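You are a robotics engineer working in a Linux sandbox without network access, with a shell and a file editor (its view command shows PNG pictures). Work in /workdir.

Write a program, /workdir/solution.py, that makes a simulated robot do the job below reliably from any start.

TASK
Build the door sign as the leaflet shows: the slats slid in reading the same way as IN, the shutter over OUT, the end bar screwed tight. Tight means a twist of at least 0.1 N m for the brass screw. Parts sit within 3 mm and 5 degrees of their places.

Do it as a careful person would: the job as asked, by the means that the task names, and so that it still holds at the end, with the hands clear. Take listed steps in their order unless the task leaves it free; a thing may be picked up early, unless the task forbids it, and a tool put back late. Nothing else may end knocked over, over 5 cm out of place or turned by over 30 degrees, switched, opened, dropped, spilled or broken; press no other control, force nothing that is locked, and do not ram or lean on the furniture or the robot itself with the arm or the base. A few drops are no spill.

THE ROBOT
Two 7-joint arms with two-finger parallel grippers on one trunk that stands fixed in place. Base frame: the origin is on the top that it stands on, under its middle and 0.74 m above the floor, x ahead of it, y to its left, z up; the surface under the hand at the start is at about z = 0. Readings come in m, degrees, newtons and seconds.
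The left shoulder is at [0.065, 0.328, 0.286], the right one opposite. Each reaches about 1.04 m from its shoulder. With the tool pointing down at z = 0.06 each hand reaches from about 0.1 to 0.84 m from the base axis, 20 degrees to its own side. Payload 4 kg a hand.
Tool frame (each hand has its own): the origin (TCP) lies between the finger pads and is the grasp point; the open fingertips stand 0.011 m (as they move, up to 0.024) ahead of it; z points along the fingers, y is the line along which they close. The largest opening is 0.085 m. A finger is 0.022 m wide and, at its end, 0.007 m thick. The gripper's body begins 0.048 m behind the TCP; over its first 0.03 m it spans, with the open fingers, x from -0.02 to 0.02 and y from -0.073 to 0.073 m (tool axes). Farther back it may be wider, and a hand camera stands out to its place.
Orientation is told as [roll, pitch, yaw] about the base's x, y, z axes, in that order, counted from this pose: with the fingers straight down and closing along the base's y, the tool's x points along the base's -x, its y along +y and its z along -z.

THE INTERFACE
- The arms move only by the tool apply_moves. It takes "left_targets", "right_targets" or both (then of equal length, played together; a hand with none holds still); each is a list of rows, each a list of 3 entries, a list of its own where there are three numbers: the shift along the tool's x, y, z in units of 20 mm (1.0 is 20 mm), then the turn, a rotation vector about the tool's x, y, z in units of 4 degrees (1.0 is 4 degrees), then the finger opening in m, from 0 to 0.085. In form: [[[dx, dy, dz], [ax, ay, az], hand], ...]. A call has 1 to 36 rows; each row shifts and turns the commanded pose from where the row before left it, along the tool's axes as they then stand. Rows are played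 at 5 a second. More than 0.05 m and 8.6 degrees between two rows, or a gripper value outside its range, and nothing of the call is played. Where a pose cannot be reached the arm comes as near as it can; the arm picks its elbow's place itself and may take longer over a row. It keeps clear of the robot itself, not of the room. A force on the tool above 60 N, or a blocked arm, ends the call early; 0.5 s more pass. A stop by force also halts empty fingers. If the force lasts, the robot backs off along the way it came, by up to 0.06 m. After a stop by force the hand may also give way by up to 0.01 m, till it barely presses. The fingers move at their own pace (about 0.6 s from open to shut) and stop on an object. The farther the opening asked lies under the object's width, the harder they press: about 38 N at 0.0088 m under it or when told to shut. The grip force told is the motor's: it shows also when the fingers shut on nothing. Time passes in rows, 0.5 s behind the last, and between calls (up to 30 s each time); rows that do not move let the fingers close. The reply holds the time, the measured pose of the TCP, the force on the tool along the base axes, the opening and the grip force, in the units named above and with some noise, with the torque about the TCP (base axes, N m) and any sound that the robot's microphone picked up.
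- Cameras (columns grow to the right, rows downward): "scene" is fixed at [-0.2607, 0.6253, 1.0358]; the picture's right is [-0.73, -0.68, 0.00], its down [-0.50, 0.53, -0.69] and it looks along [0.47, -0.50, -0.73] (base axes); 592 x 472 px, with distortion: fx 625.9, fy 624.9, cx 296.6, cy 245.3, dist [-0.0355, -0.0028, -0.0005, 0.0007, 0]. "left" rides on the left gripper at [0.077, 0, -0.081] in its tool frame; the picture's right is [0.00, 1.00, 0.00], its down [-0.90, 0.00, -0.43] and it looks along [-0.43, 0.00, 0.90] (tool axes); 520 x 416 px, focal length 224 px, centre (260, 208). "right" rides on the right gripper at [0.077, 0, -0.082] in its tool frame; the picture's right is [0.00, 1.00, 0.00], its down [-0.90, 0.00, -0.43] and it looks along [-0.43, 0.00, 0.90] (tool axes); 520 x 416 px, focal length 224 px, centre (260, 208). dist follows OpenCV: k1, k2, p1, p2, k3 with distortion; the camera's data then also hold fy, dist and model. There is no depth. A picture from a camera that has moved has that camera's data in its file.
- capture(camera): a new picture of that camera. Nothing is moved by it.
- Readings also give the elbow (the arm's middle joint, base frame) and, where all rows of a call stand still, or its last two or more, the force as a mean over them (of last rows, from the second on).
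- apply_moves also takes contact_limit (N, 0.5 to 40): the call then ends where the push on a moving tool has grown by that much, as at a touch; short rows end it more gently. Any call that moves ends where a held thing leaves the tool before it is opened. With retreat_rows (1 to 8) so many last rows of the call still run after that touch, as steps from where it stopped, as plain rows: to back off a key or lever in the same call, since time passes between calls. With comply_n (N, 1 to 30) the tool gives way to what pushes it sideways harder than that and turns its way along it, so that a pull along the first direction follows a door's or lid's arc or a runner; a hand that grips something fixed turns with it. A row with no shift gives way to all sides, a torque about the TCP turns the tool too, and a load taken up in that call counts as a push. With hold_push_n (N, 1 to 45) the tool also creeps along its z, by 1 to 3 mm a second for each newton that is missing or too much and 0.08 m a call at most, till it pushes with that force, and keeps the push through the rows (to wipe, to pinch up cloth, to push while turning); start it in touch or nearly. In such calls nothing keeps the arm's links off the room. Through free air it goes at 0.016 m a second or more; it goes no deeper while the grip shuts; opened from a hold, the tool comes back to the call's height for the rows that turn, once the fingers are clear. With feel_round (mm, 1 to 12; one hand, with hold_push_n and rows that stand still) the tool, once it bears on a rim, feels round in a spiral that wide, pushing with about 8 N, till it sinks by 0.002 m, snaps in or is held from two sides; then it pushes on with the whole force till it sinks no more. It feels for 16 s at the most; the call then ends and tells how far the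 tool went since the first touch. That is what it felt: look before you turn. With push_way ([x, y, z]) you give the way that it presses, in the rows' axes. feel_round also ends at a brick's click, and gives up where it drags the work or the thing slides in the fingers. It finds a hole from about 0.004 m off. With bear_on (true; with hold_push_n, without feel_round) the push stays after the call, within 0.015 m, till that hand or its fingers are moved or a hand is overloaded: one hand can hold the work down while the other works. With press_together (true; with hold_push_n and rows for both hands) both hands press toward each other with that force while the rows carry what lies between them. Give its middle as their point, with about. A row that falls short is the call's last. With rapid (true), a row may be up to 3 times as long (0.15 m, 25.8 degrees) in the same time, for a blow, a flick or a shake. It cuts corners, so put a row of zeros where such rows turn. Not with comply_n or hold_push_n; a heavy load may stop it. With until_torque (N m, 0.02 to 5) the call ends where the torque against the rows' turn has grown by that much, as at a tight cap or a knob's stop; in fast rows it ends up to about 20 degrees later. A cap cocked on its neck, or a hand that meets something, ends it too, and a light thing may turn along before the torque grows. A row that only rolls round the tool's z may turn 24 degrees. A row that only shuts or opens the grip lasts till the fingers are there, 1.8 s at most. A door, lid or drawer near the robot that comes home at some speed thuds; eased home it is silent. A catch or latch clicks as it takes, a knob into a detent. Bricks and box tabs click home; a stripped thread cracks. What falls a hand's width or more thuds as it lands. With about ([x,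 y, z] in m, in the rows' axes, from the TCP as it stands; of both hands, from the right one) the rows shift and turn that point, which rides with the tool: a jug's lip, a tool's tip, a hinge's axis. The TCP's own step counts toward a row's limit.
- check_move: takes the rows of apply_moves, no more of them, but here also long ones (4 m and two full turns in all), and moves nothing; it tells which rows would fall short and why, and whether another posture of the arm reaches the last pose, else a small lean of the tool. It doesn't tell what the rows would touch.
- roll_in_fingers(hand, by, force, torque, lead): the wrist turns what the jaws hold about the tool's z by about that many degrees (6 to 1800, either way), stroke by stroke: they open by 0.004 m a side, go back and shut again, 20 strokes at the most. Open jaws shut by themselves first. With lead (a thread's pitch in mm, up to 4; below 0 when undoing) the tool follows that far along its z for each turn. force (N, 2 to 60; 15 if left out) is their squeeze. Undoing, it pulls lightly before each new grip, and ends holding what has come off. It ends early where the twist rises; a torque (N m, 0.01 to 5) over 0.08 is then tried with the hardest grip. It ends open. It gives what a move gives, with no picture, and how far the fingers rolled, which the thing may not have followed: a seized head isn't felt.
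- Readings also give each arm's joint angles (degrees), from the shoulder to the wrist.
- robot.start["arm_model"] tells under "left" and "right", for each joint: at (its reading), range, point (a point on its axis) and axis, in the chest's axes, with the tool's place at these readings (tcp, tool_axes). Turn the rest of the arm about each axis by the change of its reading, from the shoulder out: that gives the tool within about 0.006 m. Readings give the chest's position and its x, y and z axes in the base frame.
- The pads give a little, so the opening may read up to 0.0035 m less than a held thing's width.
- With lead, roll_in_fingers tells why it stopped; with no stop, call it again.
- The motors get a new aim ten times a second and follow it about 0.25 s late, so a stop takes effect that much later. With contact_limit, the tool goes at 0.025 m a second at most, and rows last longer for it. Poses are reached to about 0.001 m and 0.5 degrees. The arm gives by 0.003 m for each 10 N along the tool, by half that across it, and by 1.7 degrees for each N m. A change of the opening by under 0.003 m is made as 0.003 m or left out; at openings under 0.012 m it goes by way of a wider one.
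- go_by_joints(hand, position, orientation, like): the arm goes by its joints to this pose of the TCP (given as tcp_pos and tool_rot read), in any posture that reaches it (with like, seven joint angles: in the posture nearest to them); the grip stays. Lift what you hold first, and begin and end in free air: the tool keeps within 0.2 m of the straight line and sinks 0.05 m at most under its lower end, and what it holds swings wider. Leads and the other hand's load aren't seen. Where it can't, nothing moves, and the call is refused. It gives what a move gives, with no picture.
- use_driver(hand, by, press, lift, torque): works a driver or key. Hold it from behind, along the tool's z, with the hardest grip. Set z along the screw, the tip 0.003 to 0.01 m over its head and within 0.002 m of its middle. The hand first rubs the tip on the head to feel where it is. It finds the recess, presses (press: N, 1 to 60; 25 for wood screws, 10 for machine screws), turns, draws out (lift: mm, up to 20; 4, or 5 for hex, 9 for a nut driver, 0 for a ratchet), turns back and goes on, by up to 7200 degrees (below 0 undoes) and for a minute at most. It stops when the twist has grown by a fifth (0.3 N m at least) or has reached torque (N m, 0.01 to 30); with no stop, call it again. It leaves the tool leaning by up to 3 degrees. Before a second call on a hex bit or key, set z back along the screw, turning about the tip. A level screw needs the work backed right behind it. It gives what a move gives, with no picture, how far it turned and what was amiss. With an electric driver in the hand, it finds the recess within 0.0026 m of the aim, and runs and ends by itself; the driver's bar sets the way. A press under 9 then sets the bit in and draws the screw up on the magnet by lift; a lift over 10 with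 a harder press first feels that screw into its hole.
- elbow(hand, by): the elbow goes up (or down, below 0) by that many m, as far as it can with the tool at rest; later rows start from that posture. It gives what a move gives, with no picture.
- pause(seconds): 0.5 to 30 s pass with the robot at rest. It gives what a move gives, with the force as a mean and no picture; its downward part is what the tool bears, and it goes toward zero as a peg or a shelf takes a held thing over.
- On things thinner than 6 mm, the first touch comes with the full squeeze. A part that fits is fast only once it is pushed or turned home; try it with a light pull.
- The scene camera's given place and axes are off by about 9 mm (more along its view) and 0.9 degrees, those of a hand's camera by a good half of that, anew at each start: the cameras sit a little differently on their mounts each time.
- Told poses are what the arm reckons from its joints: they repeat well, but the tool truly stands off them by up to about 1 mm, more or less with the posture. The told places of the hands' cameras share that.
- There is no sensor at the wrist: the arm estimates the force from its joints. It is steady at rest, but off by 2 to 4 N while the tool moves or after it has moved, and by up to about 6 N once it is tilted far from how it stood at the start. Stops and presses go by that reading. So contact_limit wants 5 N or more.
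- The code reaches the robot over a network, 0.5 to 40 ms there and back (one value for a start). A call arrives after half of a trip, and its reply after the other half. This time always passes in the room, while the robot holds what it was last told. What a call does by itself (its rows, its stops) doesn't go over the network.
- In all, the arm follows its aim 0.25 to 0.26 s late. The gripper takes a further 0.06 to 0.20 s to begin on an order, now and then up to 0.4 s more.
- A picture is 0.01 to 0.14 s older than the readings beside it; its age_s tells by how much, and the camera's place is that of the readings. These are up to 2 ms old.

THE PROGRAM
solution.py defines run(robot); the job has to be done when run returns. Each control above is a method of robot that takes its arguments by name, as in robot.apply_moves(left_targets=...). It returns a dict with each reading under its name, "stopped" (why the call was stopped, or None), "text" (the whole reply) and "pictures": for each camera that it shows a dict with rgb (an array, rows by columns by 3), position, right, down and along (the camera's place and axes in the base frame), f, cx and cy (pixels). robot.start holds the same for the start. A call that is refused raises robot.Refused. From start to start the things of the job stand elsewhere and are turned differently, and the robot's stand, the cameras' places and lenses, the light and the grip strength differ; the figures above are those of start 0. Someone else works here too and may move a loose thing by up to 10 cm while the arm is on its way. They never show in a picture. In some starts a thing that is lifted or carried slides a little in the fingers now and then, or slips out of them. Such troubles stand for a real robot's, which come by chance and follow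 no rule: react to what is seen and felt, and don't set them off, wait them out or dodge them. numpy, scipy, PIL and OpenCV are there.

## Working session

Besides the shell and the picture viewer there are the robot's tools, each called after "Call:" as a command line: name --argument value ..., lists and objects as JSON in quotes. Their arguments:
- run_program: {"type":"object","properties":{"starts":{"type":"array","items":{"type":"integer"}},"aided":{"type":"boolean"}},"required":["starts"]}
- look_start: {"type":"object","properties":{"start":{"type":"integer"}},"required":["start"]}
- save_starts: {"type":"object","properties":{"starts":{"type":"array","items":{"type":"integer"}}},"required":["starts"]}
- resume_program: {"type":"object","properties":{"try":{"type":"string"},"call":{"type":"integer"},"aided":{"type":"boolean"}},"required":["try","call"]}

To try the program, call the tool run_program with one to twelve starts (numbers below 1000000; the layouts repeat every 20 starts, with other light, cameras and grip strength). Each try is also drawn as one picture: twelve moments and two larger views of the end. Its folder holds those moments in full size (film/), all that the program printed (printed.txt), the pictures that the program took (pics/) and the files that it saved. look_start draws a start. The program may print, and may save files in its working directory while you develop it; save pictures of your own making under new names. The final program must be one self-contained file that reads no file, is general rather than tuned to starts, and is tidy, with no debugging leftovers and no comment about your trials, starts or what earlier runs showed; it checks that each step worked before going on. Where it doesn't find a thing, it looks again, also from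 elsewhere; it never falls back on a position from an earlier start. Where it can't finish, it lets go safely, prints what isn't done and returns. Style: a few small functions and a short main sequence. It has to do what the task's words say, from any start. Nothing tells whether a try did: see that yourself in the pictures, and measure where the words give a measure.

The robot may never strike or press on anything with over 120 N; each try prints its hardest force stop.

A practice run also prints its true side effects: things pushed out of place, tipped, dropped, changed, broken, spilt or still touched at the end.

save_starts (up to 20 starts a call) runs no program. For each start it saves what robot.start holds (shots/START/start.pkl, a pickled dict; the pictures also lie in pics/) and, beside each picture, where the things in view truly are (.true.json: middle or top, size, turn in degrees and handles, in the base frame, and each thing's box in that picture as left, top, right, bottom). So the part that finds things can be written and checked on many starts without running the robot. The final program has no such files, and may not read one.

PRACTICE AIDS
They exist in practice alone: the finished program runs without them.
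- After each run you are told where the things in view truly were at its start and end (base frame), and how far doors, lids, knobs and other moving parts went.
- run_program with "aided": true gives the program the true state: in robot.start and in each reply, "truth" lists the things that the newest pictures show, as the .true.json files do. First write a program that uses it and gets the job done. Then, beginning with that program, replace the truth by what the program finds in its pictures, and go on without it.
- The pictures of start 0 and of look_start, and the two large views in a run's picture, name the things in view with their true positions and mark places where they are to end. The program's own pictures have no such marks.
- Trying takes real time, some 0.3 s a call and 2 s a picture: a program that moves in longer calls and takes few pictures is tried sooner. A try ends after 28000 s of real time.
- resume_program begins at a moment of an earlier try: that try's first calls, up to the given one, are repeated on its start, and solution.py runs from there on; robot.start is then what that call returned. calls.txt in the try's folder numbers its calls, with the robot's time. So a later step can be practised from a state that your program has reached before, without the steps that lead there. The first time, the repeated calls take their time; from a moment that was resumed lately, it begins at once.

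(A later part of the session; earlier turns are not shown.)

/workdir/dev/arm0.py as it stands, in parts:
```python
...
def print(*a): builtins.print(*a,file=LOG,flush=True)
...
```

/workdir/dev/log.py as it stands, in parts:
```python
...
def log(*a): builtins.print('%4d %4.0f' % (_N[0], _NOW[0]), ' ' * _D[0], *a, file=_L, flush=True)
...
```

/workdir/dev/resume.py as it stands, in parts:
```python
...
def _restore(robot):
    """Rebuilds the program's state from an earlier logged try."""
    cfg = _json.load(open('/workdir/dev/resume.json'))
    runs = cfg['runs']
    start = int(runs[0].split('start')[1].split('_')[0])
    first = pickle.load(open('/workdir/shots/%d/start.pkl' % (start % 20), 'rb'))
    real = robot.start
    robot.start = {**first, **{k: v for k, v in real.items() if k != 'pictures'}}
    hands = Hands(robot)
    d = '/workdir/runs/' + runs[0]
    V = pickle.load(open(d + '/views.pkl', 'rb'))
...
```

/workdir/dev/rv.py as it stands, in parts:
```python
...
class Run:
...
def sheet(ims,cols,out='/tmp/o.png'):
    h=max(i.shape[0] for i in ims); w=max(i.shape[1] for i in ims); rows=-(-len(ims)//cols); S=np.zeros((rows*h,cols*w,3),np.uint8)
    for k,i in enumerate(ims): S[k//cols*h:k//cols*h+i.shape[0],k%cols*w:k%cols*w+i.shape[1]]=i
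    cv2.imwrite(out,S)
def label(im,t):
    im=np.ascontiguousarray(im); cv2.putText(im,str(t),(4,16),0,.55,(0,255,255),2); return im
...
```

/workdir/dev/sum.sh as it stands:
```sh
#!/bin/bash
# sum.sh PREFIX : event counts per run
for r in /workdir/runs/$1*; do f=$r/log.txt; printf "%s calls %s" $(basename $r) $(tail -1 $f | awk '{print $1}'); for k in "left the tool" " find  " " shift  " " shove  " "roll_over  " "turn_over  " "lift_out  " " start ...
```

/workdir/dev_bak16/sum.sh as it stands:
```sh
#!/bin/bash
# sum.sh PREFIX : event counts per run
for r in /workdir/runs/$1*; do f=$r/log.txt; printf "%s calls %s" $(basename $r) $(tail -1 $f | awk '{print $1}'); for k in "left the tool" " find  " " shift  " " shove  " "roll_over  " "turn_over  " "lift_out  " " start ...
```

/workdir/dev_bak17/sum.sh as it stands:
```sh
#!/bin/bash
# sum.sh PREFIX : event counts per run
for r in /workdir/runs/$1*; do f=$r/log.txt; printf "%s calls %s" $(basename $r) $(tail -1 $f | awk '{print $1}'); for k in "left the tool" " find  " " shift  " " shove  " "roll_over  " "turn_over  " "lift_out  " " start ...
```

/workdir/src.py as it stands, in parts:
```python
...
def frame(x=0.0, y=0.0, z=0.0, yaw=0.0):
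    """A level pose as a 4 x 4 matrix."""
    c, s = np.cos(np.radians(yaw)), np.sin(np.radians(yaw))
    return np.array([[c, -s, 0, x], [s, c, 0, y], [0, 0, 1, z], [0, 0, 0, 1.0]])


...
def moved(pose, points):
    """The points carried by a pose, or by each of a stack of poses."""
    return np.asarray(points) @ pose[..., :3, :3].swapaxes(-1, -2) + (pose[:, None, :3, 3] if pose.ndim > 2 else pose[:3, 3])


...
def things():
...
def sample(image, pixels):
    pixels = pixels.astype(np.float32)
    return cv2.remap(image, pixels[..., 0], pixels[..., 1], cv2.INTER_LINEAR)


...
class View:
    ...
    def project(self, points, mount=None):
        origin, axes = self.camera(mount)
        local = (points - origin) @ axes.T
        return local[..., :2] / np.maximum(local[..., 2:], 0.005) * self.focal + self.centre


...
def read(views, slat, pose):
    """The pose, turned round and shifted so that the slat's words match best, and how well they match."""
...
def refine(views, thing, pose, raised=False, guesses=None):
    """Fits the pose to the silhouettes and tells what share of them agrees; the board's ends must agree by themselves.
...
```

Call:
run_program --starts '[207,208,211,212,214,215,216,217,219,201,205,213]' --aided false

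```text
start 207: the program ran to its end; ended at 1232 s after 790 calls; force stops 0; side effects: none; picture: runs/077_start207/film.png
truly, at the start (base frame, m): door sign board middle [0.194, 0.005, 0.012], turned -113.0 degrees; name slat middle [0.408, 0.035, 0.006], turned -92.0 degrees; hours slat middle [0.355, -0.053, 0.006], turned -90.0 degrees; shutter middle [0.462, -0.299, 0.011], turned -94.0 degrees; end bar middle [0.159, -0.201, 0.008], turned 15.0 degrees; brass screw middle [0.329, -0.178, 0.004], turned 157.0 degrees; leaflet middle [0.582, -0.03, 0.133], turned -90.0 degrees; screw holder middle [0.368, -0.235, 0.009], turned -90.0 degrees; cross screwdriver middle [0.231, 0.215, 0.015], turned 158.0 degrees; letter c middle [0.391, 0.301, 0.008], turned -104.0 degrees; mug middle [0.6, -0.41, 0.048], turned 130.0 degrees; letter e middle [0.383, 0.38, 0.008], turned -84.0 degrees
truly, at the end (base frame, m): door sign board middle [0.217, 0.006, 0.012], turned -78.0 degrees; name slat middle [0.248, 0.032, 0.022], turned -77.0 degrees; hours slat middle [0.212, 0.025, 0.022], turned -78.0 degrees; shutter middle [0.169, 0.057, 0.027], turned 102.0 degrees; end bar middle [0.232, -0.063, 0.018], turned 102.0 degrees; brass screw middle [0.232, -0.063, 0.017], turned -147.0 degrees; name board middle [0.248, 0.58, 0.013], turned -90.0 degrees; letter i middle [0.391, 0.46, 0.008], turned -110.0 degrees; cross screwdriver middle [0.23, 0.216, 0.015], turned 156.0 degrees; letter e middle [0.383, 0.38, 0.008], turned -84.0 degrees

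start 208: the program ran to its end; ended at 943 s after 592 calls; force stops 0; side effects: none; picture: runs/077_start208/film.png
truly, at the start (base frame, m): door sign board middle [0.237, 0.114, 0.012], turned -44.0 degrees; name slat middle [0.489, 0.055, 0.006], turned 87.0 degrees; hours slat middle [0.431, 0.213, 0.006], turned -93.0 degrees; shutter middle [0.178, -0.135, 0.011], turned 107.0 degrees; end bar middle [0.327, -0.24, 0.008], turned -143.0 degrees; brass screw middle [0.404, -0.043, 0.004], turned -77.0 degrees; letter c middle [0.441, 0.401, 0.008], turned -104.0 degrees; cross screwdriver middle [0.268, 0.346, 0.015], turned -145.0 degrees; screw holder middle [0.418, -0.135, 0.009], turned -90.0 degrees; leaflet middle [0.635, 0.096, 0.133], turned -90.0 degrees; letter e middle [0.433, 0.48, 0.008], turned -84.0 degrees; letter i middle [0.441, 0.56, 0.008], turned -110.0 degrees; insulating tape middle [0.66, 0.51, 0.01], turned 90.0 degrees; mug middle [0.65, -0.31, 0.048], turned 130.0 degrees; letter a middle [0.433, 0.64, 0.008], turned -80.0 degrees
truly, at the end (base frame, m): door sign board middle [0.239, 0.123, 0.012], turned -52.0 degrees; name slat middle [0.255, 0.161, 0.022], turned -52.0 degrees; hours slat middle [0.227, 0.138, 0.022], turned -52.0 degrees; shutter middle [0.173, 0.148, 0.027], turned 128.0 degrees; end bar middle [0.283, 0.068, 0.018], turned -52.0 degrees; brass screw middle [0.283, 0.068, 0.017], turned -144.0 degrees; cross screwdriver middle [0.268, 0.345, 0.015], turned -146.0 degrees; name board middle [0.298, 0.68, 0.013], turned -90.0 degrees

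start 211: the program ran to its end; ended at 1005 s after 601 calls; force stops 0; side effects: none; picture: runs/077_start211/film.png
truly, at the start (base frame, m): door sign board middle [0.243, 0.131, 0.012], turned -104.0 degrees; name slat middle [0.462, 0.13, 0.006], turned -86.0 degrees; hours slat middle [0.373, 0.165, 0.006], turned -99.0 degrees; shutter middle [0.307, -0.108, 0.011], turned -82.0 degrees; end bar middle [0.336, -0.227, 0.008], turned 145.0 degrees; brass screw middle [0.543, -0.194, 0.004], turned 66.0 degrees; cross screwdriver middle [0.381, 0.303, 0.015], turned 178.0 degrees; letter c middle [0.441, 0.401, 0.008], turned -104.0 degrees; screw holder middle [0.418, -0.135, 0.009], turned -90.0 degrees; letter e middle [0.433, 0.48, 0.008], turned -84.0 degrees; leaflet middle [0.623, 0.075, 0.133], turned -92.0 degrees; letter i middle [0.441, 0.56, 0.008], turned -110.0 degrees; mug middle [0.65, -0.31, 0.048], turned 130.0 degrees; insulating tape middle [0.66, 0.51, 0.01], turned 90.0 degrees; letter a middle [0.433, 0.64, 0.008], turned -80.0 degrees
truly, at the end (base frame, m): door sign board middle [0.258, 0.135, 0.012], turned -113.0 degrees; name slat middle [0.299, 0.139, 0.022], turned -113.0 degrees; hours slat middle [0.266, 0.152, 0.022], turned -113.0 degrees; shutter middle [0.248, 0.205, 0.027], turned -113.0 degrees; end bar middle [0.231, 0.07, 0.018], turned -113.0 degrees; brass screw middle [0.23, 0.07, 0.017], turned 138.0 degrees; name board middle [0.298, 0.68, 0.013], turned -90.0 degrees

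start 212: the program ran to its end; ended at 944 s after 574 calls; force stops 0; side effects: none; picture: runs/077_start212/film.png
truly, at the start (base frame, m): door sign board middle [0.255, 0.072, 0.012], turned -72.0 degrees; name slat middle [0.454, 0.183, 0.006], turned 94.0 degrees; hours slat middle [0.395, 0.161, 0.006], turned -91.0 degrees; shutter middle [0.281, -0.16, 0.011], turned 117.0 degrees; end bar middle [0.429, 0.006, 0.008], turned 80.0 degrees; brass screw middle [0.367, -0.085, 0.004], turned 143.0 degrees; screw holder middle [0.418, -0.135, 0.009], turned -90.0 degrees; leaflet middle [0.628, 0.069, 0.133], turned -90.0 degrees; letter c middle [0.441, 0.401, 0.008], turned -104.0 degrees; letter e middle [0.433, 0.48, 0.008], turned -84.0 degrees; letter i middle [0.441, 0.56, 0.008], turned -110.0 degrees; insulating tape middle [0.66, 0.51, 0.01], turned 90.0 degrees; letter a middle [0.433, 0.64, 0.008], turned -80.0 degrees; mug middle [0.65, -0.31, 0.048], turned 130.0 degrees; cross screwdriver middle [0.241, 0.289, 0.015], turned -156.0 degrees
truly, at the end (base frame, m): door sign board middle [0.264, 0.079, 0.012], turned -80.0 degrees; name slat middle [0.296, 0.105, 0.022], turned -80.0 degrees; hours slat middle [0.261, 0.098, 0.022], turned -80.0 degrees; shutter middle [0.218, 0.132, 0.027], turned 100.0 degrees; end bar middle [0.276, 0.01, 0.018], turned 99.0 degrees; brass screw middle [0.276, 0.01, 0.017], turned -112.0 degrees; cross screwdriver middle [0.241, 0.29, 0.015], turned -158.0 degrees; name board middle [0.298, 0.68, 0.013], turned -90.0 degrees

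start 214: the program ran to its end; ended at 987 s after 605 calls; force stops 0; side effects: none; picture: runs/077_start214/film.png
truly, at the start (base frame, m): door sign board middle [0.191, 0.093, 0.012], turned 99.0 degrees; name slat middle [0.459, 0.156, 0.006], turned -87.0 degrees; hours slat middle [0.318, 0.07, 0.006], turned -102.0 degrees; shutter middle [0.313, -0.092, 0.011], turned 178.0 degrees; end bar middle [0.398, -0.004, 0.008], turned -8.0 degrees; brass screw middle [0.475, -0.069, 0.004], turned -26.0 degrees; screw holder middle [0.418, -0.135, 0.009], turned -90.0 degrees; leaflet middle [0.609, -0.01, 0.133], turned -87.0 degrees; letter c middle [0.441, 0.401, 0.008], turned -104.0 degrees; letter e middle [0.433, 0.48, 0.008], turned -84.0 degrees; mug middle [0.65, -0.31, 0.048], turned 130.0 degrees; letter i middle [0.441, 0.56, 0.008], turned -110.0 degrees; cross screwdriver middle [0.222, 0.342, 0.015], turned -148.0 degrees; insulating tape middle [0.66, 0.51, 0.01], turned 90.0 degrees; letter a middle [0.433, 0.64, 0.008], turned -80.0 degrees
truly, at the end (base frame, m): door sign board middle [0.159, 0.137, 0.012], turned 15.0 degrees; name slat middle [0.13, 0.166, 0.022], turned 15.0 degrees; hours slat middle [0.14, 0.132, 0.022], turned 16.0 degrees; shutter middle [0.11, 0.086, 0.027], turned 15.0 degrees; end bar middle [0.226, 0.156, 0.018], turned 15.0 degrees; brass screw middle [0.226, 0.156, 0.017], turned 124.0 degrees; cross screwdriver middle [0.221, 0.341, 0.015], turned -147.0 degrees; name board middle [0.298, 0.68, 0.013], turned -90.0 degrees

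start 215: the program ran to its end; ended at 1074 s after 680 calls; force stops 0; side effects: none; picture: runs/077_start215/film.png
truly, at the start (base frame, m): door sign board middle [0.224, 0.078, 0.012], turned 8.0 degrees; name slat middle [0.478, 0.155, 0.006], turned -92.0 degrees; hours slat middle [0.41, 0.179, 0.006], turned -85.0 degrees; shutter middle [0.2, -0.055, 0.011], turned 170.0 degrees; end bar middle [0.245, -0.205, 0.008], turned 25.0 degrees; brass screw middle [0.317, -0.045, 0.004], turned 71.0 degrees; screw holder middle [0.418, -0.135, 0.009], turned -90.0 degrees; letter c middle [0.441, 0.401, 0.008], turned -104.0 degrees; cross screwdriver middle [0.271, 0.269, 0.015], turned -155.0 degrees; leaflet middle [0.621, 0.033, 0.133], turned -89.0 degrees; letter e middle [0.433, 0.48, 0.008], turned -84.0 degrees; mug middle [0.65, -0.31, 0.048], turned 130.0 degrees; letter i middle [0.441, 0.56, 0.008], turned -110.0 degrees; insulating tape middle [0.66, 0.51, 0.01], turned 90.0 degrees
truly, at the end (base frame, m): door sign board middle [0.216, 0.091, 0.012], turned -4.0 degrees; name slat middle [0.198, 0.128, 0.022], turned -3.0 degrees; hours slat middle [0.196, 0.092, 0.022], turned -3.0 degrees; shutter middle [0.153, 0.059, 0.027], turned 177.0 degrees; end bar middle [0.286, 0.087, 0.018], turned -3.0 degrees; brass screw middle [0.286, 0.087, 0.017], turned 90.0 degrees; name board middle [0.298, 0.68, 0.013], turned -90.0 degrees; cross screwdriver middle [0.274, 0.272, 0.015], turned -157.0 degrees

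start 216: the program ran to its end; ended at 904 s after 537 calls; force stops 0; side effects: none; picture: runs/077_start216/film.png
truly, at the start (base frame, m): door sign board middle [0.262, 0.093, 0.012], turned 89.0 degrees; name slat middle [0.435, -0.072, 0.006], turned -45.0 degrees; hours slat middle [0.39, 0.181, 0.006], turned -76.0 degrees; shutter middle [0.31, -0.319, 0.011], turned -63.0 degrees; end bar middle [0.291, -0.16, 0.008], turned 134.0 degrees; brass screw middle [0.267, -0.048, 0.004], turned -94.0 degrees; leaflet middle [0.631, 0.031, 0.133], turned -89.0 degrees; screw holder middle [0.418, -0.185, 0.009], turned -90.0 degrees; letter c middle [0.441, 0.351, 0.008], turned -104.0 degrees; letter e middle [0.433, 0.43, 0.008], turned -84.0 degrees; cross screwdriver middle [0.264, 0.299, 0.015], turned -179.0 degrees; letter i middle [0.441, 0.51, 0.008], turned -110.0 degrees; insulating tape middle [0.66, 0.46, 0.01], turned 90.0 degrees; mug middle [0.65, -0.36, 0.048], turned 130.0 degrees
truly, at the end (base frame, m): door sign board middle [0.215, 0.141, 0.012], turned 20.0 degrees; name slat middle [0.184, 0.168, 0.022], turned 20.0 degrees; hours slat middle [0.197, 0.134, 0.022], turned 20.0 degrees; shutter middle [0.171, 0.087, 0.027], turned -160.0 degrees; end bar middle [0.281, 0.164, 0.018], turned -161.0 degrees; brass screw middle [0.281, 0.164, 0.017], turned 74.0 degrees; name board middle [0.298, 0.63, 0.013], turned -90.0 degrees; cross screwdriver middle [0.265, 0.299, 0.015], turned -179.0 degrees

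start 217: the program ran to its end; ended at 1502 s after 1063 calls; force stops 0; side effects: none; picture: runs/077_start217/film.png
truly, at the start (base frame, m): door sign board middle [0.213, 0.015, 0.012], turned 95.0 degrees; name slat middle [0.412, 0.131, 0.006], turned -94.0 degrees; hours slat middle [0.336, 0.038, 0.006], turned -92.0 degrees; shutter middle [0.485, -0.266, 0.011], turned -92.0 degrees; end bar middle [0.422, -0.042, 0.008], turned -178.0 degrees; brass screw middle [0.19, -0.214, 0.004], turned -155.0 degrees; mug middle [0.6, -0.36, 0.048], turned 130.0 degrees; screw holder middle [0.368, -0.185, 0.009], turned -90.0 degrees; leaflet middle [0.565, 0.085, 0.133], turned -86.0 degrees; cross screwdriver middle [0.278, 0.261, 0.015], turned 177.0 degrees; letter c middle [0.391, 0.351, 0.008], turned -104.0 degrees; letter e middle [0.383, 0.43, 0.008], turned -84.0 degrees
truly, at the end (base frame, m): door sign board middle [0.171, -0.014, 0.012], turned 49.0 degrees; name slat middle [0.131, -0.005, 0.022], turned 49.0 degrees; hours slat middle [0.158, -0.029, 0.022], turned 49.0 degrees; end bar middle [0.217, 0.039, 0.018], turned 49.0 degrees; brass screw middle [0.217, 0.039, 0.017], turned 25.0 degrees; name board middle [0.248, 0.63, 0.013], turned -90.0 degrees; letter e middle [0.383, 0.43, 0.008], turned -84.0 degrees; cross screwdriver middle [0.277, 0.261, 0.015], turned 176.0 degrees

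start 219: the program ran to its end; ended at 1018 s after 682 calls; force stops 0; side effects: none; picture: runs/077_start219/film.png
truly, at the start (base frame, m): door sign board middle [0.234, 0.022, 0.012], turned -92.0 degrees; name slat middle [0.456, 0.109, 0.006], turned -88.0 degrees; hours slat middle [0.35, 0.034, 0.006], turned -88.0 degrees; shutter middle [0.446, -0.14, 0.011], turned 61.0 degrees; end bar middle [0.198, -0.135, 0.008], turned -94.0 degrees; brass screw middle [0.501, -0.05, 0.004], turned -46.0 degrees; screw holder middle [0.418, -0.235, 0.009], turned -90.0 degrees; leaflet middle [0.632, -0.03, 0.133], turned -90.0 degrees; letter c middle [0.441, 0.301, 0.008], turned -104.0 degrees; cross screwdriver middle [0.244, 0.227, 0.015], turned 155.0 degrees; letter e middle [0.433, 0.38, 0.008], turned -84.0 degrees; mug middle [0.65, -0.41, 0.048], turned 130.0 degrees; letter i middle [0.441, 0.46, 0.008], turned -110.0 degrees
truly, at the end (base frame, m): door sign board middle [0.224, 0.033, 0.012], turned -75.0 degrees; name slat middle [0.253, 0.061, 0.022], turned -75.0 degrees; hours slat middle [0.219, 0.05, 0.022], turned -75.0 degrees; shutter middle [0.173, 0.082, 0.027], turned 105.0 degrees; end bar middle [0.242, -0.035, 0.018], turned -75.0 degrees; brass screw middle [0.242, -0.034, 0.017], turned 177.0 degrees; name board middle [0.298, 0.58, 0.013], turned -90.0 degrees; cross screwdriver middle [0.243, 0.227, 0.015], turned 155.0 degrees

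start 201: the program ran to its end; ended at 857 s after 496 calls; force stops 0; side effects: none; picture: runs/077_start201/film.png
truly, at the start (base frame, m): door sign board middle [0.157, -0.571, 0.012], turned 113.0 degrees; name slat middle [0.436, -0.445, 0.006], turned -104.0 degrees; hours slat middle [0.306, -0.578, 0.006], turned -82.0 degrees; shutter middle [0.432, -0.586, 0.011], turned -5.0 degrees; end bar middle [0.325, -0.424, 0.008], turned 134.0 degrees; brass screw middle [0.398, -0.844, 0.004], turned -90.0 degrees; letter i middle [0.441, -0.04, 0.008], turned -110.0 degrees; letter a middle [0.433, 0.04, 0.008], turned -80.0 degrees; letter e middle [0.433, -0.12, 0.008], turned -84.0 degrees; name board middle [0.298, 0.08, 0.013], turned -90.0 degrees; letter m middle [0.441, 0.12, 0.008], turned -95.0 degrees; letter c middle [0.441, -0.199, 0.008], turned -104.0 degrees; letter s middle [0.433, 0.2, 0.008], turned -75.0 degrees; cross screwdriver middle [0.338, -0.293, 0.015], turned 162.0 degrees; steel parts dish middle [0.64, 0.08, 0.021], turned 90.0 degrees; insulating tape middle [0.66, -0.09, 0.01], turned 90.0 degrees
truly, at the end (base frame, m): door sign board middle [0.138, -0.587, 0.012], turned 11.0 degrees; name slat middle [0.112, -0.556, 0.022], turned 11.0 degrees; hours slat middle [0.119, -0.592, 0.022], turned 11.0 degrees; shutter middle [0.086, -0.634, 0.027], turned -169.0 degrees; end bar middle [0.207, -0.574, 0.018], turned 11.0 degrees; brass screw middle [0.207, -0.574, 0.017], turned 91.0 degrees

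start 205: the program ran to its end; ended at 1198 s after 810 calls; force stops 0; side effects: none; picture: runs/077_start205/film.png
truly, at the start (base frame, m): door sign board middle [0.158, -0.128, 0.012], turned -79.0 degrees; name slat middle [0.373, 0.074, 0.006], turned -101.0 degrees; hours slat middle [0.189, 0.079, 0.006], turned -46.0 degrees; shutter middle [0.356, -0.141, 0.011], turned -113.0 degrees; end bar middle [0.428, -0.329, 0.008], turned 137.0 degrees; brass screw middle [0.222, -0.299, 0.004], turned 21.0 degrees; leaflet middle [0.568, 0.035, 0.133], turned -93.0 degrees; mug middle [0.6, -0.41, 0.048], turned 130.0 degrees; light switch rocker middle [0.686, -0.4, 0.553], turned to 7.0 degrees (shut -7.0, open 7.0); screw holder middle [0.368, -0.235, 0.009], turned -90.0 degrees
truly, at the end (base frame, m): door sign board middle [0.139, -0.145, 0.012], turned 15.0 degrees; name slat middle [0.11, -0.116, 0.022], turned 15.0 degrees; hours slat middle [0.119, -0.15, 0.022], turned 15.0 degrees; shutter middle [0.089, -0.196, 0.027], turned -165.0 degrees; end bar middle [0.207, -0.127, 0.018], turned -165.0 degrees; name board middle [0.248, 0.58, 0.013], turned -90.0 degrees; letter a middle [0.383, 0.54, 0.008], turned -80.0 degrees; letter i middle [0.391, 0.46, 0.008], turned -110.0 degrees; cross screwdriver middle [0.221, 0.203, 0.015], turned 173.0 degrees; letter e middle [0.383, 0.38, 0.008], turned -84.0 degrees
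truly, parts that move: light switch rocker turns from -7 (shut) to 7 (open) degrees: 7 at the start, 7 to 7 on the way, 7 at the end

start 213: the program ran to its end; ended at 915 s after 581 calls; force stops 0; side effects: none; picture: runs/077_start213/film.png
truly, at the start (base frame, m): door sign board middle [0.28, 0.14, 0.012], turned -88.0 degrees; name slat middle [0.485, 0.167, 0.006], turned 100.0 degrees; hours slat middle [0.41, 0.181, 0.006], turned -95.0 degrees; shutter middle [0.262, -0.028, 0.011], turned 26.0 degrees; end bar middle [0.427, 0.033, 0.008], turned -78.0 degrees; brass screw middle [0.416, -0.038, 0.004], turned 159.0 degrees; letter c middle [0.441, 0.401, 0.008], turned -104.0 degrees; letter e middle [0.433, 0.48, 0.008], turned -84.0 degrees; letter i middle [0.441, 0.56, 0.008], turned -110.0 degrees; insulating tape middle [0.66, 0.51, 0.01], turned 90.0 degrees; screw holder middle [0.418, -0.135, 0.009], turned -90.0 degrees; letter a middle [0.433, 0.64, 0.008], turned -80.0 degrees; cross screwdriver middle [0.312, 0.301, 0.015], turned 177.0 degrees; leaflet middle [0.632, 0.07, 0.133], turned -90.0 degrees; steel parts dish middle [0.64, 0.68, 0.021], turned 90.0 degrees; letter m middle [0.441, 0.72, 0.008], turned -95.0 degrees
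truly, at the end (base frame, m): door sign board middle [0.211, 0.161, 0.012], turned -112.0 degrees; name slat middle [0.251, 0.166, 0.022], turned -111.0 degrees; hours slat middle [0.217, 0.178, 0.022], turned -112.0 degrees; shutter middle [0.2, 0.23, 0.027], turned 68.0 degrees; end bar middle [0.185, 0.096, 0.018], turned -112.0 degrees; brass screw middle [0.185, 0.095, 0.017], turned 173.0 degrees; name board middle [0.298, 0.68, 0.013], turned -90.0 degrees; cross screwdriver middle [0.312, 0.301, 0.015], turned 176.0 degrees
```

```bash
cd /workdir; dev/sum.sh 077; ls runs/077_start205; cat > /tmp/fin.py <<'E'
import sys,re; sys.path.insert(0,'/workdir/dev')
from rv import *
ims=[]
for d in sorted(glob.glob('/workdir/runs/%s_*'%sys.argv[1])):
    L=open(d+'/log.txt').read(); R=Run(os.path.basename(d))
    n=int(re.findall(r'inspect  0.07 0 -> v(\d+)',L)[-1]); m=int(re.findall(r'inspect .* -> v(\d+)',L)[-1])
    last=L[L.rindex(' stroke  '):]; last=last[:last.index('stroke ->')]
    yaws=[float(x) for x in re.findall(r'follow .*?,(-?[\d.]+)\) Fz',last)]; mz=re.findall(r'Mz(-?[\d.]+)',last)
    print(os.path.basename(d),'feel',re.findall(r'feel -> ([\d.]+)',L)[-1],'last stroke yaw',yaws,'Mz',mz[-3:])
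    v=R[m]; P=refine([v],things()[0],R.V[R.index[m]+1]['poses']['board'] if R.index[m]+1<len(R.V) else v.poses['board'])[0]
    xs,ys=np.arange(-.125,.125,.0007),np.arange(.075,-.075,-.0007)
    g=moved(P@frame(z=.027),np.stack([*np.meshgrid(xs,ys),np.zeros((len(ys),len(xs)))],-1))
    ims.append(label(sample(v.raw,v.project(g))[...,::-1],d[-3:]))
sheet(ims,4)
E
python3 /tmp/fin.py 077
```

```text
077_start201 calls 496 | left the 0 | find 0 | shift 4 | shove 0 | roll_ove 0 | turn_ove 0 | lift_out 0 | start_in 3 | stroke 1 | drive 1 | put_asid 0 | steady . 0 | close_on 0 | elbow 16 | ! 0
077_start205 calls 810 | left the 0 | find 0 | shift 4 | shove 0 | roll_ove 0 | turn_ove 0 | lift_out 0 | start_in 3 | stroke 6 | drive 1 | put_asid 0 | steady . 0 | close_on 0 | elbow 35 | ! 0
077_start207 calls 790 | left the 2 | find 4 | shift 5 | shove 0 | roll_ove 1 | turn_ove 0 | lift_out 0 | start_in 3 | stroke 2 | drive 1 | put_asid 2 | steady . 2 | close_on 1 | elbow 38 | ! 2
077_start208 calls 592 | left the 0 | find 1 | shift 5 | shove 0 | roll_ove 0 | turn_ove 0 | lift_out 0 | start_in 3 | stroke 1 | drive 1 | put_asid 0 | steady . 0 | close_on 1 | elbow 21 | ! 0
077_start211 calls 601 | left the 0 | find 1 | shift 4 | shove 0 | roll_ove 0 | turn_ove 0 | lift_out 0 | start_in 3 | stroke 2 | drive 1 | put_asid 0 | steady . 0 | close_on 1 | elbow 23 | ! 0
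077_start212 calls 574 | left the 0 | find 1 | shift 4 | shove 0 | roll_ove 0 | turn_ove 0 | lift_out 0 | start_in 3 | stroke 1 | drive 1 | put_asid 1 | steady . 1 | close_on 1 | elbow 26 | ! 0
077_start213 calls 581 | left the 1 | find 1 | shift 4 | shove 0 | roll_ove 0 | turn_ove 0 | lift_out 0 | start_in 3 | stroke 1 | drive 1 | put_asid 2 | steady . 2 | close_on 0 | elbow 29 | ! 1
077_start214 calls 605 | left the 0 | find 0 | shift 4 | shove 0 | roll_ove 0 | turn_ove 0 | lift_out 0 | start_in 3 | stroke 2 | drive 1 | put_asid 0 | steady . 0 | close_on 0 | elbow 33 | ! 0
077_start215 calls 680 | left the 2 | find 2 | shift 4 | shove 0 | roll_ove 0 | turn_ove 0 | lift_out 0 | start_in 4 | stroke 2 | drive 1 | put_asid 3 | steady . 3 | close_on 0 | elbow 28 | ! 2
077_start216 calls 537 | left the 0 | find 0 | shift 3 | shove 0 | roll_ove 0 | turn_ove 0 | lift_out 0 | start_in 3 | stroke 1 | drive 1 | put_asid 0 | steady . 0 | close_on 0 | elbow 16 | ! 0
077_start217 calls 1063 | left the 8 | find 10 | shift 7 | shove 0 | roll_ove 1 | turn_ove 0 | lift_out 0 | start_in 3 | stroke 4 | drive 1 | put_asid 1 | steady . 1 | close_on 1 | elbow 41 | ! 8
077_start219 calls 682 | left the 0 | find 0 | shift 3 | shove 0 | roll_ove 0 | turn_ove 0 | lift_out 0 | start_in 3 | stroke 4 | drive 1 | put_asid 0 | steady . 0 | close_on 0 | elbow 32 | ! 0
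calls.txt
film
film.png
joints.txt
log.txt
pics
printed.txt
solution.py
views.pkl
077_start201 feel 0.02928 last stroke yaw [23.3, 23.4, 23.3, 23.2, 23.2, 17.7, 10.8] Mz ['0.43', '0.54', '0.33']
077_start205 feel 0.02968 last stroke yaw [23.7, 23.7, 23.7, 23.6, 23.6, 23.7, 23.5, 19.0, 14.4] Mz ['0.20', '0.23', '0.21']
077_start207 feel 0.02958 last stroke yaw [-70.4, -77.8] Mz ['0.69', '0.52']
077_start208 feel 0.02958 last stroke yaw [-44.6, -44.6, -44.8, -44.9, -44.7, -44.7, -44.3, -44.3, -44.7, -47.4, -52.1] Mz ['0.20', '0.20', '0.34']
077_start211 feel 0.02978 last stroke yaw [-106.8, -112.8] Mz ['0.55', '0.50']
077_start212 feel 0.02988 last stroke yaw [-72.2, -72.0, -72.2, -72.3, -72.2, -72.2, -74.4, -80.4] Mz ['0.43', '0.66', '0.64']
077_start213 feel 0.02968 last stroke yaw [-104.1, -104.1, -104.3, -104.3, -104.2, -104.3, -104.3, -106.0, -111.6] Mz ['0.50', '0.60', '0.40']
077_start214 feel 0.02978 last stroke yaw [22.5, 22.4, 15.9] Mz ['0.31', '0.23', '0.11']
077_start215 feel 0.02978 last stroke yaw [7.9, 7.8, 3.4, -3.5] Mz ['0.57', '0.29', '0.54']
077_start216 feel 0.02968 last stroke yaw [29.2, 29.2, 29.4, 29.3, 29.1, 28.9, 29.4, 29.3, 29.2, 29.3, 26.0, 19.8] Mz ['0.11', '0.22', '0.11']
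077_start217 feel 0.02978 last stroke yaw [48.7, 48.6, 48.8, 48.9, 48.9, 48.9, 48.9, 48.9, 48.9, 48.9] Mz ['0.51', '0.74', '0.63']
077_start219 feel 0.03008 last stroke yaw [-61.8, -62.0, -62.2, -62.3, -62.5, -62.7, -63.0, -63.0, -67.6, -75.5] Mz ['0.47', '0.48', '0.26']
```

View /tmp/o.png

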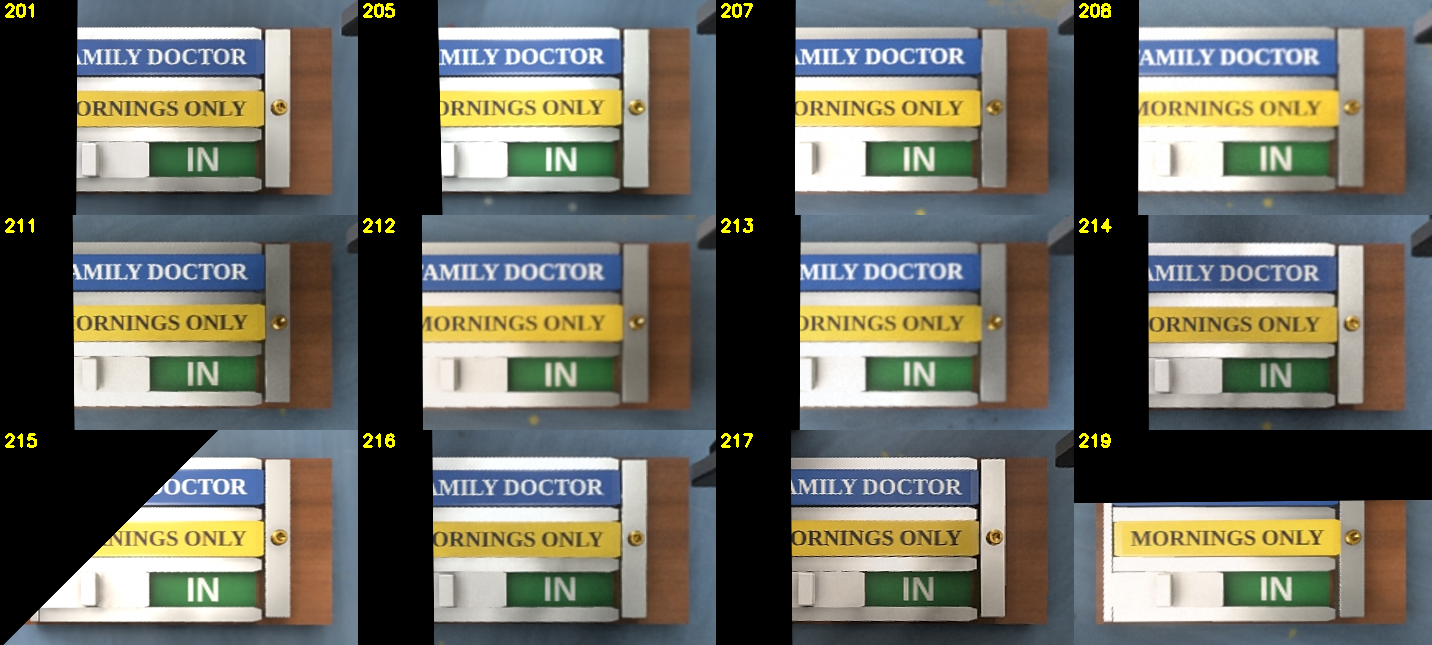

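```bash
cd /workdir; awk '/ roll_down/{s=1} s' runs/077_start217/log.txt | grep -E "roll |stroke|Fz|hole|touch|feel" | cut -c1-150; echo; for r in runs/06[5-9]_* runs/07[0-27]_*; do python3 - $r <<'E'
import sys,re
L=open(sys.argv[1]+'/log.txt').read()
for m in re.finditer(r' stroke  (.*?)stroke -> (\w+)',L,re.S):
    if m.group(2)=='True':
        y=[float(x) for x in re.findall(r'follow .*?,0\.0,(-?[\d.]+)\).* Fz',m.group(1))]
        if y and abs((y[0]-y[-1]+180)%360-180)<4: print(sys.argv[1],y,re.findall(r'Mz(-?[\d.]+)',m.group(1)),re.findall(r'screw (-?\d+) z',m.group(1)))
E
done
```

```text
 572  782   touch l [-0.3, -0.1, 2.9] tip 25.9 w20.1
 577  796   roll 180.0 xyz [0.2174, 0.0405, 0.0527] q7 49.5 
 586  816   roll 180.0 xyz [0.2183, 0.0407, 0.051] q7 51.0 
 595  836   roll 180.0 xyz [0.2177, 0.0418, 0.0532] q7 53.1 
 603  854   roll 180.0 xyz [0.2185, 0.0389, 0.0524] q7 54.3 
 611  873   roll 180.0 xyz [0.216, 0.0407, 0.0523] q7 52.8 
 618  892   roll 180.0 xyz [0.2193, 0.0405, 0.0516] q7 55.8 
 626  910   roll 180.0 xyz [0.218, 0.0398, 0.0537] q7 50.7 
 636  930   roll 180.0 xyz [0.2175, 0.0401, 0.0522] q7 53.2 
 644  949   roll 180.0 xyz [0.217, 0.0399, 0.0511] q7 52.9 
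 652  960   roll 0.0 xyz [0.2177, 0.0397, 0.0547] q7 -59.8 the grip shut on nothing
 655  976   roll 11.0 xyz [0.2168, 0.0402, 0.0544] q7 -46.3 the grip shut on nothing
 814 1195     touch l [-0.6, -0.6, 8.1] tip 159.6 w33.3
 816 1196     hole v816 [0.037, -0.181]
 819 1199    follow  [v819] -> True s0.93 (171.6,-13.1,0.0,49.0) Fz0 Mz-0.06 tip42.2
 819 1199    hole v819 [0.908, 0.631]
 819 1199    stroke  L (218.6,39.5,0.0,-41.1)
 821 1204     touch l [-0.4, 0.3, 4.5] tip 188.1 w33.3
 824 1207     follow  [v824] -> True s0.84 (171.0,-12.2,0.0,48.8) Fz10 Mz0.08 tip28.2
 827 1210     follow  [v827] -> True s0.84 (170.0,-12.3,0.0,48.6) Fz10 Mz0.02 tip28.6
 829 1211     follow  [v829] -> True s0.82 (171.5,-12.8,0.0,48.8) Fz4 Mz0.17 tip27.6
 832 1214     follow  [v832] -> True s0.89 (171.7,-12.7,0.0,48.9) Fz7 Mz0.22 tip27.7
 835 1217     follow  [v835] -> True s0.94 (171.6,-12.7,0.0,48.9) Fz8 Mz-0.06 tip27.6
 837 1218     follow  [v837] -> True s0.99 (171.9,-12.7,0.0,49.0) Fz4 Mz0.28 tip27.5
 839 1220     follow  [v839] -> True s0.95 (171.8,-12.5,0.0,49.0) Fz6 Mz0.20 tip27.4
 841 1221     follow  [v841] -> True s0.94 (172.1,-12.5,0.0,48.9) Fz4 Mz0.09 tip27.3
 843 1222     follow  [v843] -> True s0.95 (172.0,-12.5,0.0,49.0) Fz4 Mz0.45 tip27.6
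 846 1225     follow  [v846] -> True s0.91 (172.2,-12.5,0.0,49.0) Fz4 Mz0.23 tip27.6
 849 1228     follow  [v849] -> True s0.94 (172.2,-12.4,0.0,49.0) Fz7 Mz0.27 tip27.5
 852 1231     follow  [v852] -> True s0.99 (172.4,-12.2,0.0,49.0) Fz7 Mz0.28 tip27.4
 854 1234    stroke -> False 
 857 1242     touch l [1.5, 0.6, 8.0] tip 159.6 w32.6
 859 1243     hole v859 [0.003, -1.013]
 862 1246    follow  [v862] -> True s0.90 (171.5,-13.3,0.0,48.9) Fz0 Mz0.08 tip42.4
 862 1246    hole v862 [0.745, 0.581]
 862 1246    stroke  L (218.4,39.4,0.0,-41.0)
 864 1251     touch l [-0.7, 0.3, 3.3] tip 186.9 w32.6
 867 1254     follow  [v867] -> True s0.84 (170.9,-12.7,0.0,48.7) Fz12 Mz-0.17 tip27.3
 870 1256     follow  [v870] -> True s0.84 (170.4,-12.4,0.0,48.7) Fz8 Mz0.07 tip27.2
 873 1259     follow  [v873] -> True s0.82 (171.7,-12.4,0.0,48.9) Fz6 Mz0.06 tip27.6
 876 1262     follow  [v876] -> True s0.88 (171.7,-12.7,0.0,48.9) Fz6 Mz0.10 tip27.1
 879 1265     follow  [v879] -> True s0.94 (171.7,-13.0,0.0,48.9) Fz6 Mz0.07 tip27.2
 882 1268     follow  [v882] -> True s0.99 (171.8,-12.7,0.0,48.9) Fz6 Mz0.14 tip27.0
 885 1271     follow  [v885] -> True s0.95 (171.8,-12.6,0.0,48.9) Fz5 Mz0.10 tip27.2
 888 1274     follow  [v888] -> True s0.96 (172.1,-12.5,0.0,48.9) Fz6 Mz0.14 tip26.9
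 891 1276     follow  [v891] -> True s0.95 (172.2,-12.5,0.0,49.0) Fz6 Mz0.38 tip27.0
 894 1279     follow  [v894] -> True s0.94 (172.1,-12.6,0.0,49.0) Fz6 Mz0.18 tip27.1
 897 1282     follow  [v897] -> True s0.96 (172.3,-12.6,0.0,49.0) Fz6 Mz0.31 tip27.1
 900 1286     follow  [v900] -> True s1.00 (172.2,-12.3,0.0,49.0) Fz8 Mz0.27 tip27.3
 902 1289    stroke -> False 
 905 1296     touch l [0.9, 0.0, 7.9] tip 159.5 w32.6
 907 1298     hole v907 [-1.288, -0.097]
 910 1301    follow  [v910] -> True s0.93 (171.3,-13.2,0.0,48.9) Fz3 Mz0.09 tip42.3
 910 1301    hole v910 [0.806, 0.907]
 910 1301    stroke  L (218.5,39.7,0.0,-40.8)
 912 1306     touch l [0.1, -0.0, 3.4] tip 187.0 w32.6
 915 1309     follow  [v915] -> True s0.87 (171.2,-12.6,0.0,48.7) Fz8 Mz-0.02 tip27.0
 918 1312     follow  [v918] -> True s0.83 (170.5,-12.5,0.0,48.6) Fz6 Mz-0.02 tip27.1
 921 1315     follow  [v921] -> True s0.80 (171.6,-12.8,0.0,48.8) Fz9 Mz-0.06 tip27.1
 924 1318     follow  [v924] -> True s0.89 (171.9,-12.6,0.0,48.9) Fz7 Mz0.05 tip27.1
 927 1321     follow  [v927] -> True s0.94 (171.7,-12.8,0.0,48.9) Fz6 Mz0.10 tip27.1
 930 1324     follow  [v930] -> True s0.97 (172.0,-12.5,0.0,48.8) Fz6 Mz0.15 tip27.0
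 933 1327     follow  [v933] -> True s0.98 (172.2,-12.4,0.0,48.9) Fz7 Mz0.19 tip27.0
 936 1330     follow  [v936] -> True s0.98 (172.2,-12.4,0.0,49.0) Fz7 Mz0.29 tip27.1
 939 1333     follow  [v939] -> True s0.98 (172.1,-12.3,0.0,48.9) Fz8 Mz0.28 tip26.8
 942 1336     follow  [v942] -> True s0.94 (172.4,-12.5,0.0,49.0) Fz7 Mz0.29 tip26.9
 945 1339     follow  [v945] -> True s0.94 (172.3,-12.8,0.0,49.0) Fz6 Mz0.40 tip26.9
 948 1342     follow  [v948] -> True s1.00 (172.2,-12.3,0.0,49.0) Fz8 Mz0.34 tip27.1
 950 1345    stroke -> False 
 953 1352     touch l [0.3, 0.1, 11.5] tip 163.0 w32.0
 955 1354     hole v955 [-0.196, 1.08]
 958 1357    follow  [v958] -> True s0.91 (171.3,-13.3,0.0,48.9) Fz1 Mz0.01 tip42.2
 958 1357    hole v958 [0.979, 0.711]
 958 1357    stroke  L (218.5,39.4,0.0,-40.8)
 960 1362     touch l [0.4, 0.8, 3.1] tip 190.1 w32.0
 963 1364     follow  [v963] -> True s0.85 (170.7,-12.7,0.0,48.7) Fz6 Mz-0.06 tip27.3
 966 1368     follow  [v966] -> True s0.82 (170.5,-12.4,0.0,48.6) Fz8 Mz-0.04 tip27.2
 969 1371     follow  [v969] -> True s0.81 (171.5,-12.9,0.0,48.8) Fz8 Mz0.10 tip27.1
 972 1374     follow  [v972] -> True s0.86 (171.8,-12.9,0.0,48.9) Fz5 Mz0.05 tip27.1
 975 1377     follow  [v975] -> True s0.95 (171.8,-12.8,0.0,48.9) Fz7 Mz0.31 tip26.9
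 978 1380     follow  [v978] -> True s0.96 (171.8,-12.6,0.0,48.9) Fz8 Mz0.28 tip26.9
 981 1383     follow  [v981] -> True s0.98 (171.9,-12.6,0.0,48.9) Fz6 Mz0.39 tip27.0
 984 1386     follow  [v984] -> True s0.98 (172.0,-12.6,0.0,48.9) Fz9 Mz0.51 tip26.9
 987 1389     follow  [v987] -> True s1.00 (172.1,-12.6,0.0,48.9) Fz8 Mz0.74 tip27.0
 990 1392     follow  [v990] -> True s0.97 (172.1,-12.6,0.0,48.9) Fz7 Mz0.63 tip26.9
 992 1396    stroke -> True 
1003 1413    touch l [-0.0, -0.6, 2.0] tip 3.2 w32.0
1015 1430   feel  0.037
1019 1438    touch l [0.4, 0.3, 7.8] tip 29.8 w0.0
1020 1438   feel -> 0.02978 

runs/072_start187 [-67.7, -67.7, -67.9, -67.9, -67.8, -67.8, -67.8, -67.8, -68.1] ['0.33', '0.17', '0.45', '0.37', '0.38', '0.37', '0.34', '0.71', '0.69'] []
runs/072_start187 [-67.8, -67.7, -68.0, -67.9, -67.9, -67.8, -67.8, -67.9, -68.1, -67.9, -67.9, -68.0] ['0.10', '0.25', '0.22', '0.51', '0.38', '0.36', '0.48', '0.47', '0.45', '0.57', '0.72', '0.87'] []
runs/072_start187 [-67.7, -67.8, -68.0, -67.9, -67.8, -67.7, -67.8, -68.0, -68.0] ['0.32', '0.31', '0.52', '0.39', '0.32', '0.32', '0.53', '0.52', '0.80'] []
runs/077_start217 [48.7, 48.6, 48.8, 48.9, 48.9, 48.9, 48.9, 48.9, 48.9, 48.9] ['-0.06', '-0.04', '0.10', '0.05', '0.31', '0.28', '0.39', '0.51', '0.74', '0.63'] []
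```

View /workdir/runs/077_start217/film.png

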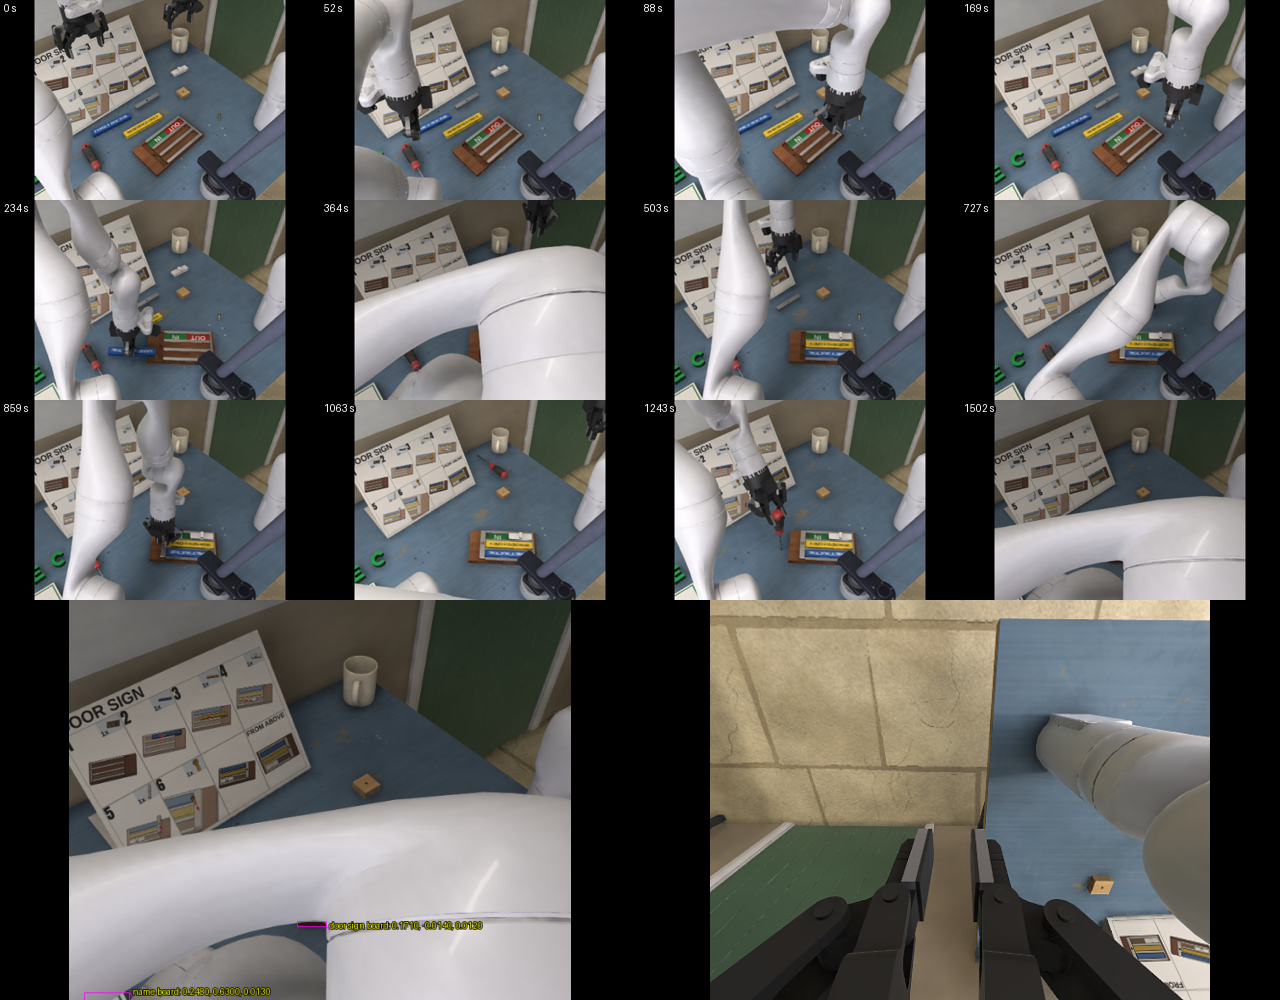

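```bash
cd /workdir; grep -l -i "crack" runs/*/log.txt runs/*/printed.txt 2>/dev/null | head; python3 - <<'E'
import re,glob,numpy as np
np.set_printoptions(precision=2,suppress=True,linewidth=200)
free=[];onset=[];empty=[]
for f in sorted(glob.glob('runs/06[0-9]_*/log.txt')+glob.glob('runs/07[0-27]_*/log.txt')):
    L=open(f).read()
    S=list(re.finditer(r' stroke  (.*?)stroke -> (\w+)',L,re.S))
    for k,m in enumerate(S):
        mz=[float(x) for x in re.findall(r'Mz(-?[\d.]+)',m.group(1))]; fz=[float(x) for x in re.findall(r'Fz(-?[\d.]+)',m.group(1))]
        if '072_start187' in f:
            if len(mz)==12: empty.append(mz)
        elif m.group(2)=='False' and len(mz)==12 and k+2<len(S): free.append(mz)
        elif m.group(2)=='True' and len(mz)>1: onset.append((len(mz),max(np.convolve(mz,[.5,.5],'valid')),np.mean(fz[-3:])))
for n,a in (('free',free),('empty',empty)):
    a=np.array(a); print(n,len(a),'\n mean',a.mean(0),'\n sd  ',a.std(0),'\n max pair',np.sort((a[:,1:]+a[:,:-1]).max(1)/2)[-8:])
o=np.array(onset); print(len(o)); 
for lo,hi in ((2,3),(4,6),(7,9),(10,12)): k=(o[:,0]>=lo)&(o[:,0]<=hi); print(lo,hi,np.sort(o[k,1]))
E
```

```text
free 20 
 mean [ 0.02  0.03  0.04  0.01 -0.01  0.05  0.06 -0.    0.07  0.04  0.09  0.08] 
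 sd   [0.15 0.17 0.19 0.14 0.11 0.1  0.14 0.19 0.19 0.14 0.18 0.13] 
 max pair [0.26 0.29 0.3  0.3  0.31 0.34 0.35 0.38]
empty 30 
 mean [0.21 0.27 0.25 0.23 0.2  0.25 0.23 0.16 0.21 0.15 0.17 0.19] 
 sd   [0.09 0.11 0.11 0.14 0.14 0.16 0.2  0.2  0.2  0.22 0.23 0.25] 
 max pair [0.39 0.41 0.59 0.62 0.63 0.65 0.65 0.79]
67
2 3 [0.15 0.2  0.2  0.21 0.22 0.27 0.28 0.33 0.41 0.43 0.48 0.49 0.53 0.54 0.6  0.6  0.6 ]
4 6 [0.04 0.12 0.29 0.29 0.29 0.3  0.32 0.36 0.37 0.41 0.42 0.43 0.46 0.49 0.49 0.51 0.57]
7 9 [0.09 0.15 0.18 0.22 0.3  0.32 0.32 0.37 0.39 0.47 0.48 0.49 0.5  0.51 0.53 0.57 0.58 0.58 0.59 0.65]
10 12 [0.2  0.21 0.27 0.32 0.36 0.37 0.4  0.46 0.47 0.49 0.49 0.57 0.69]
```

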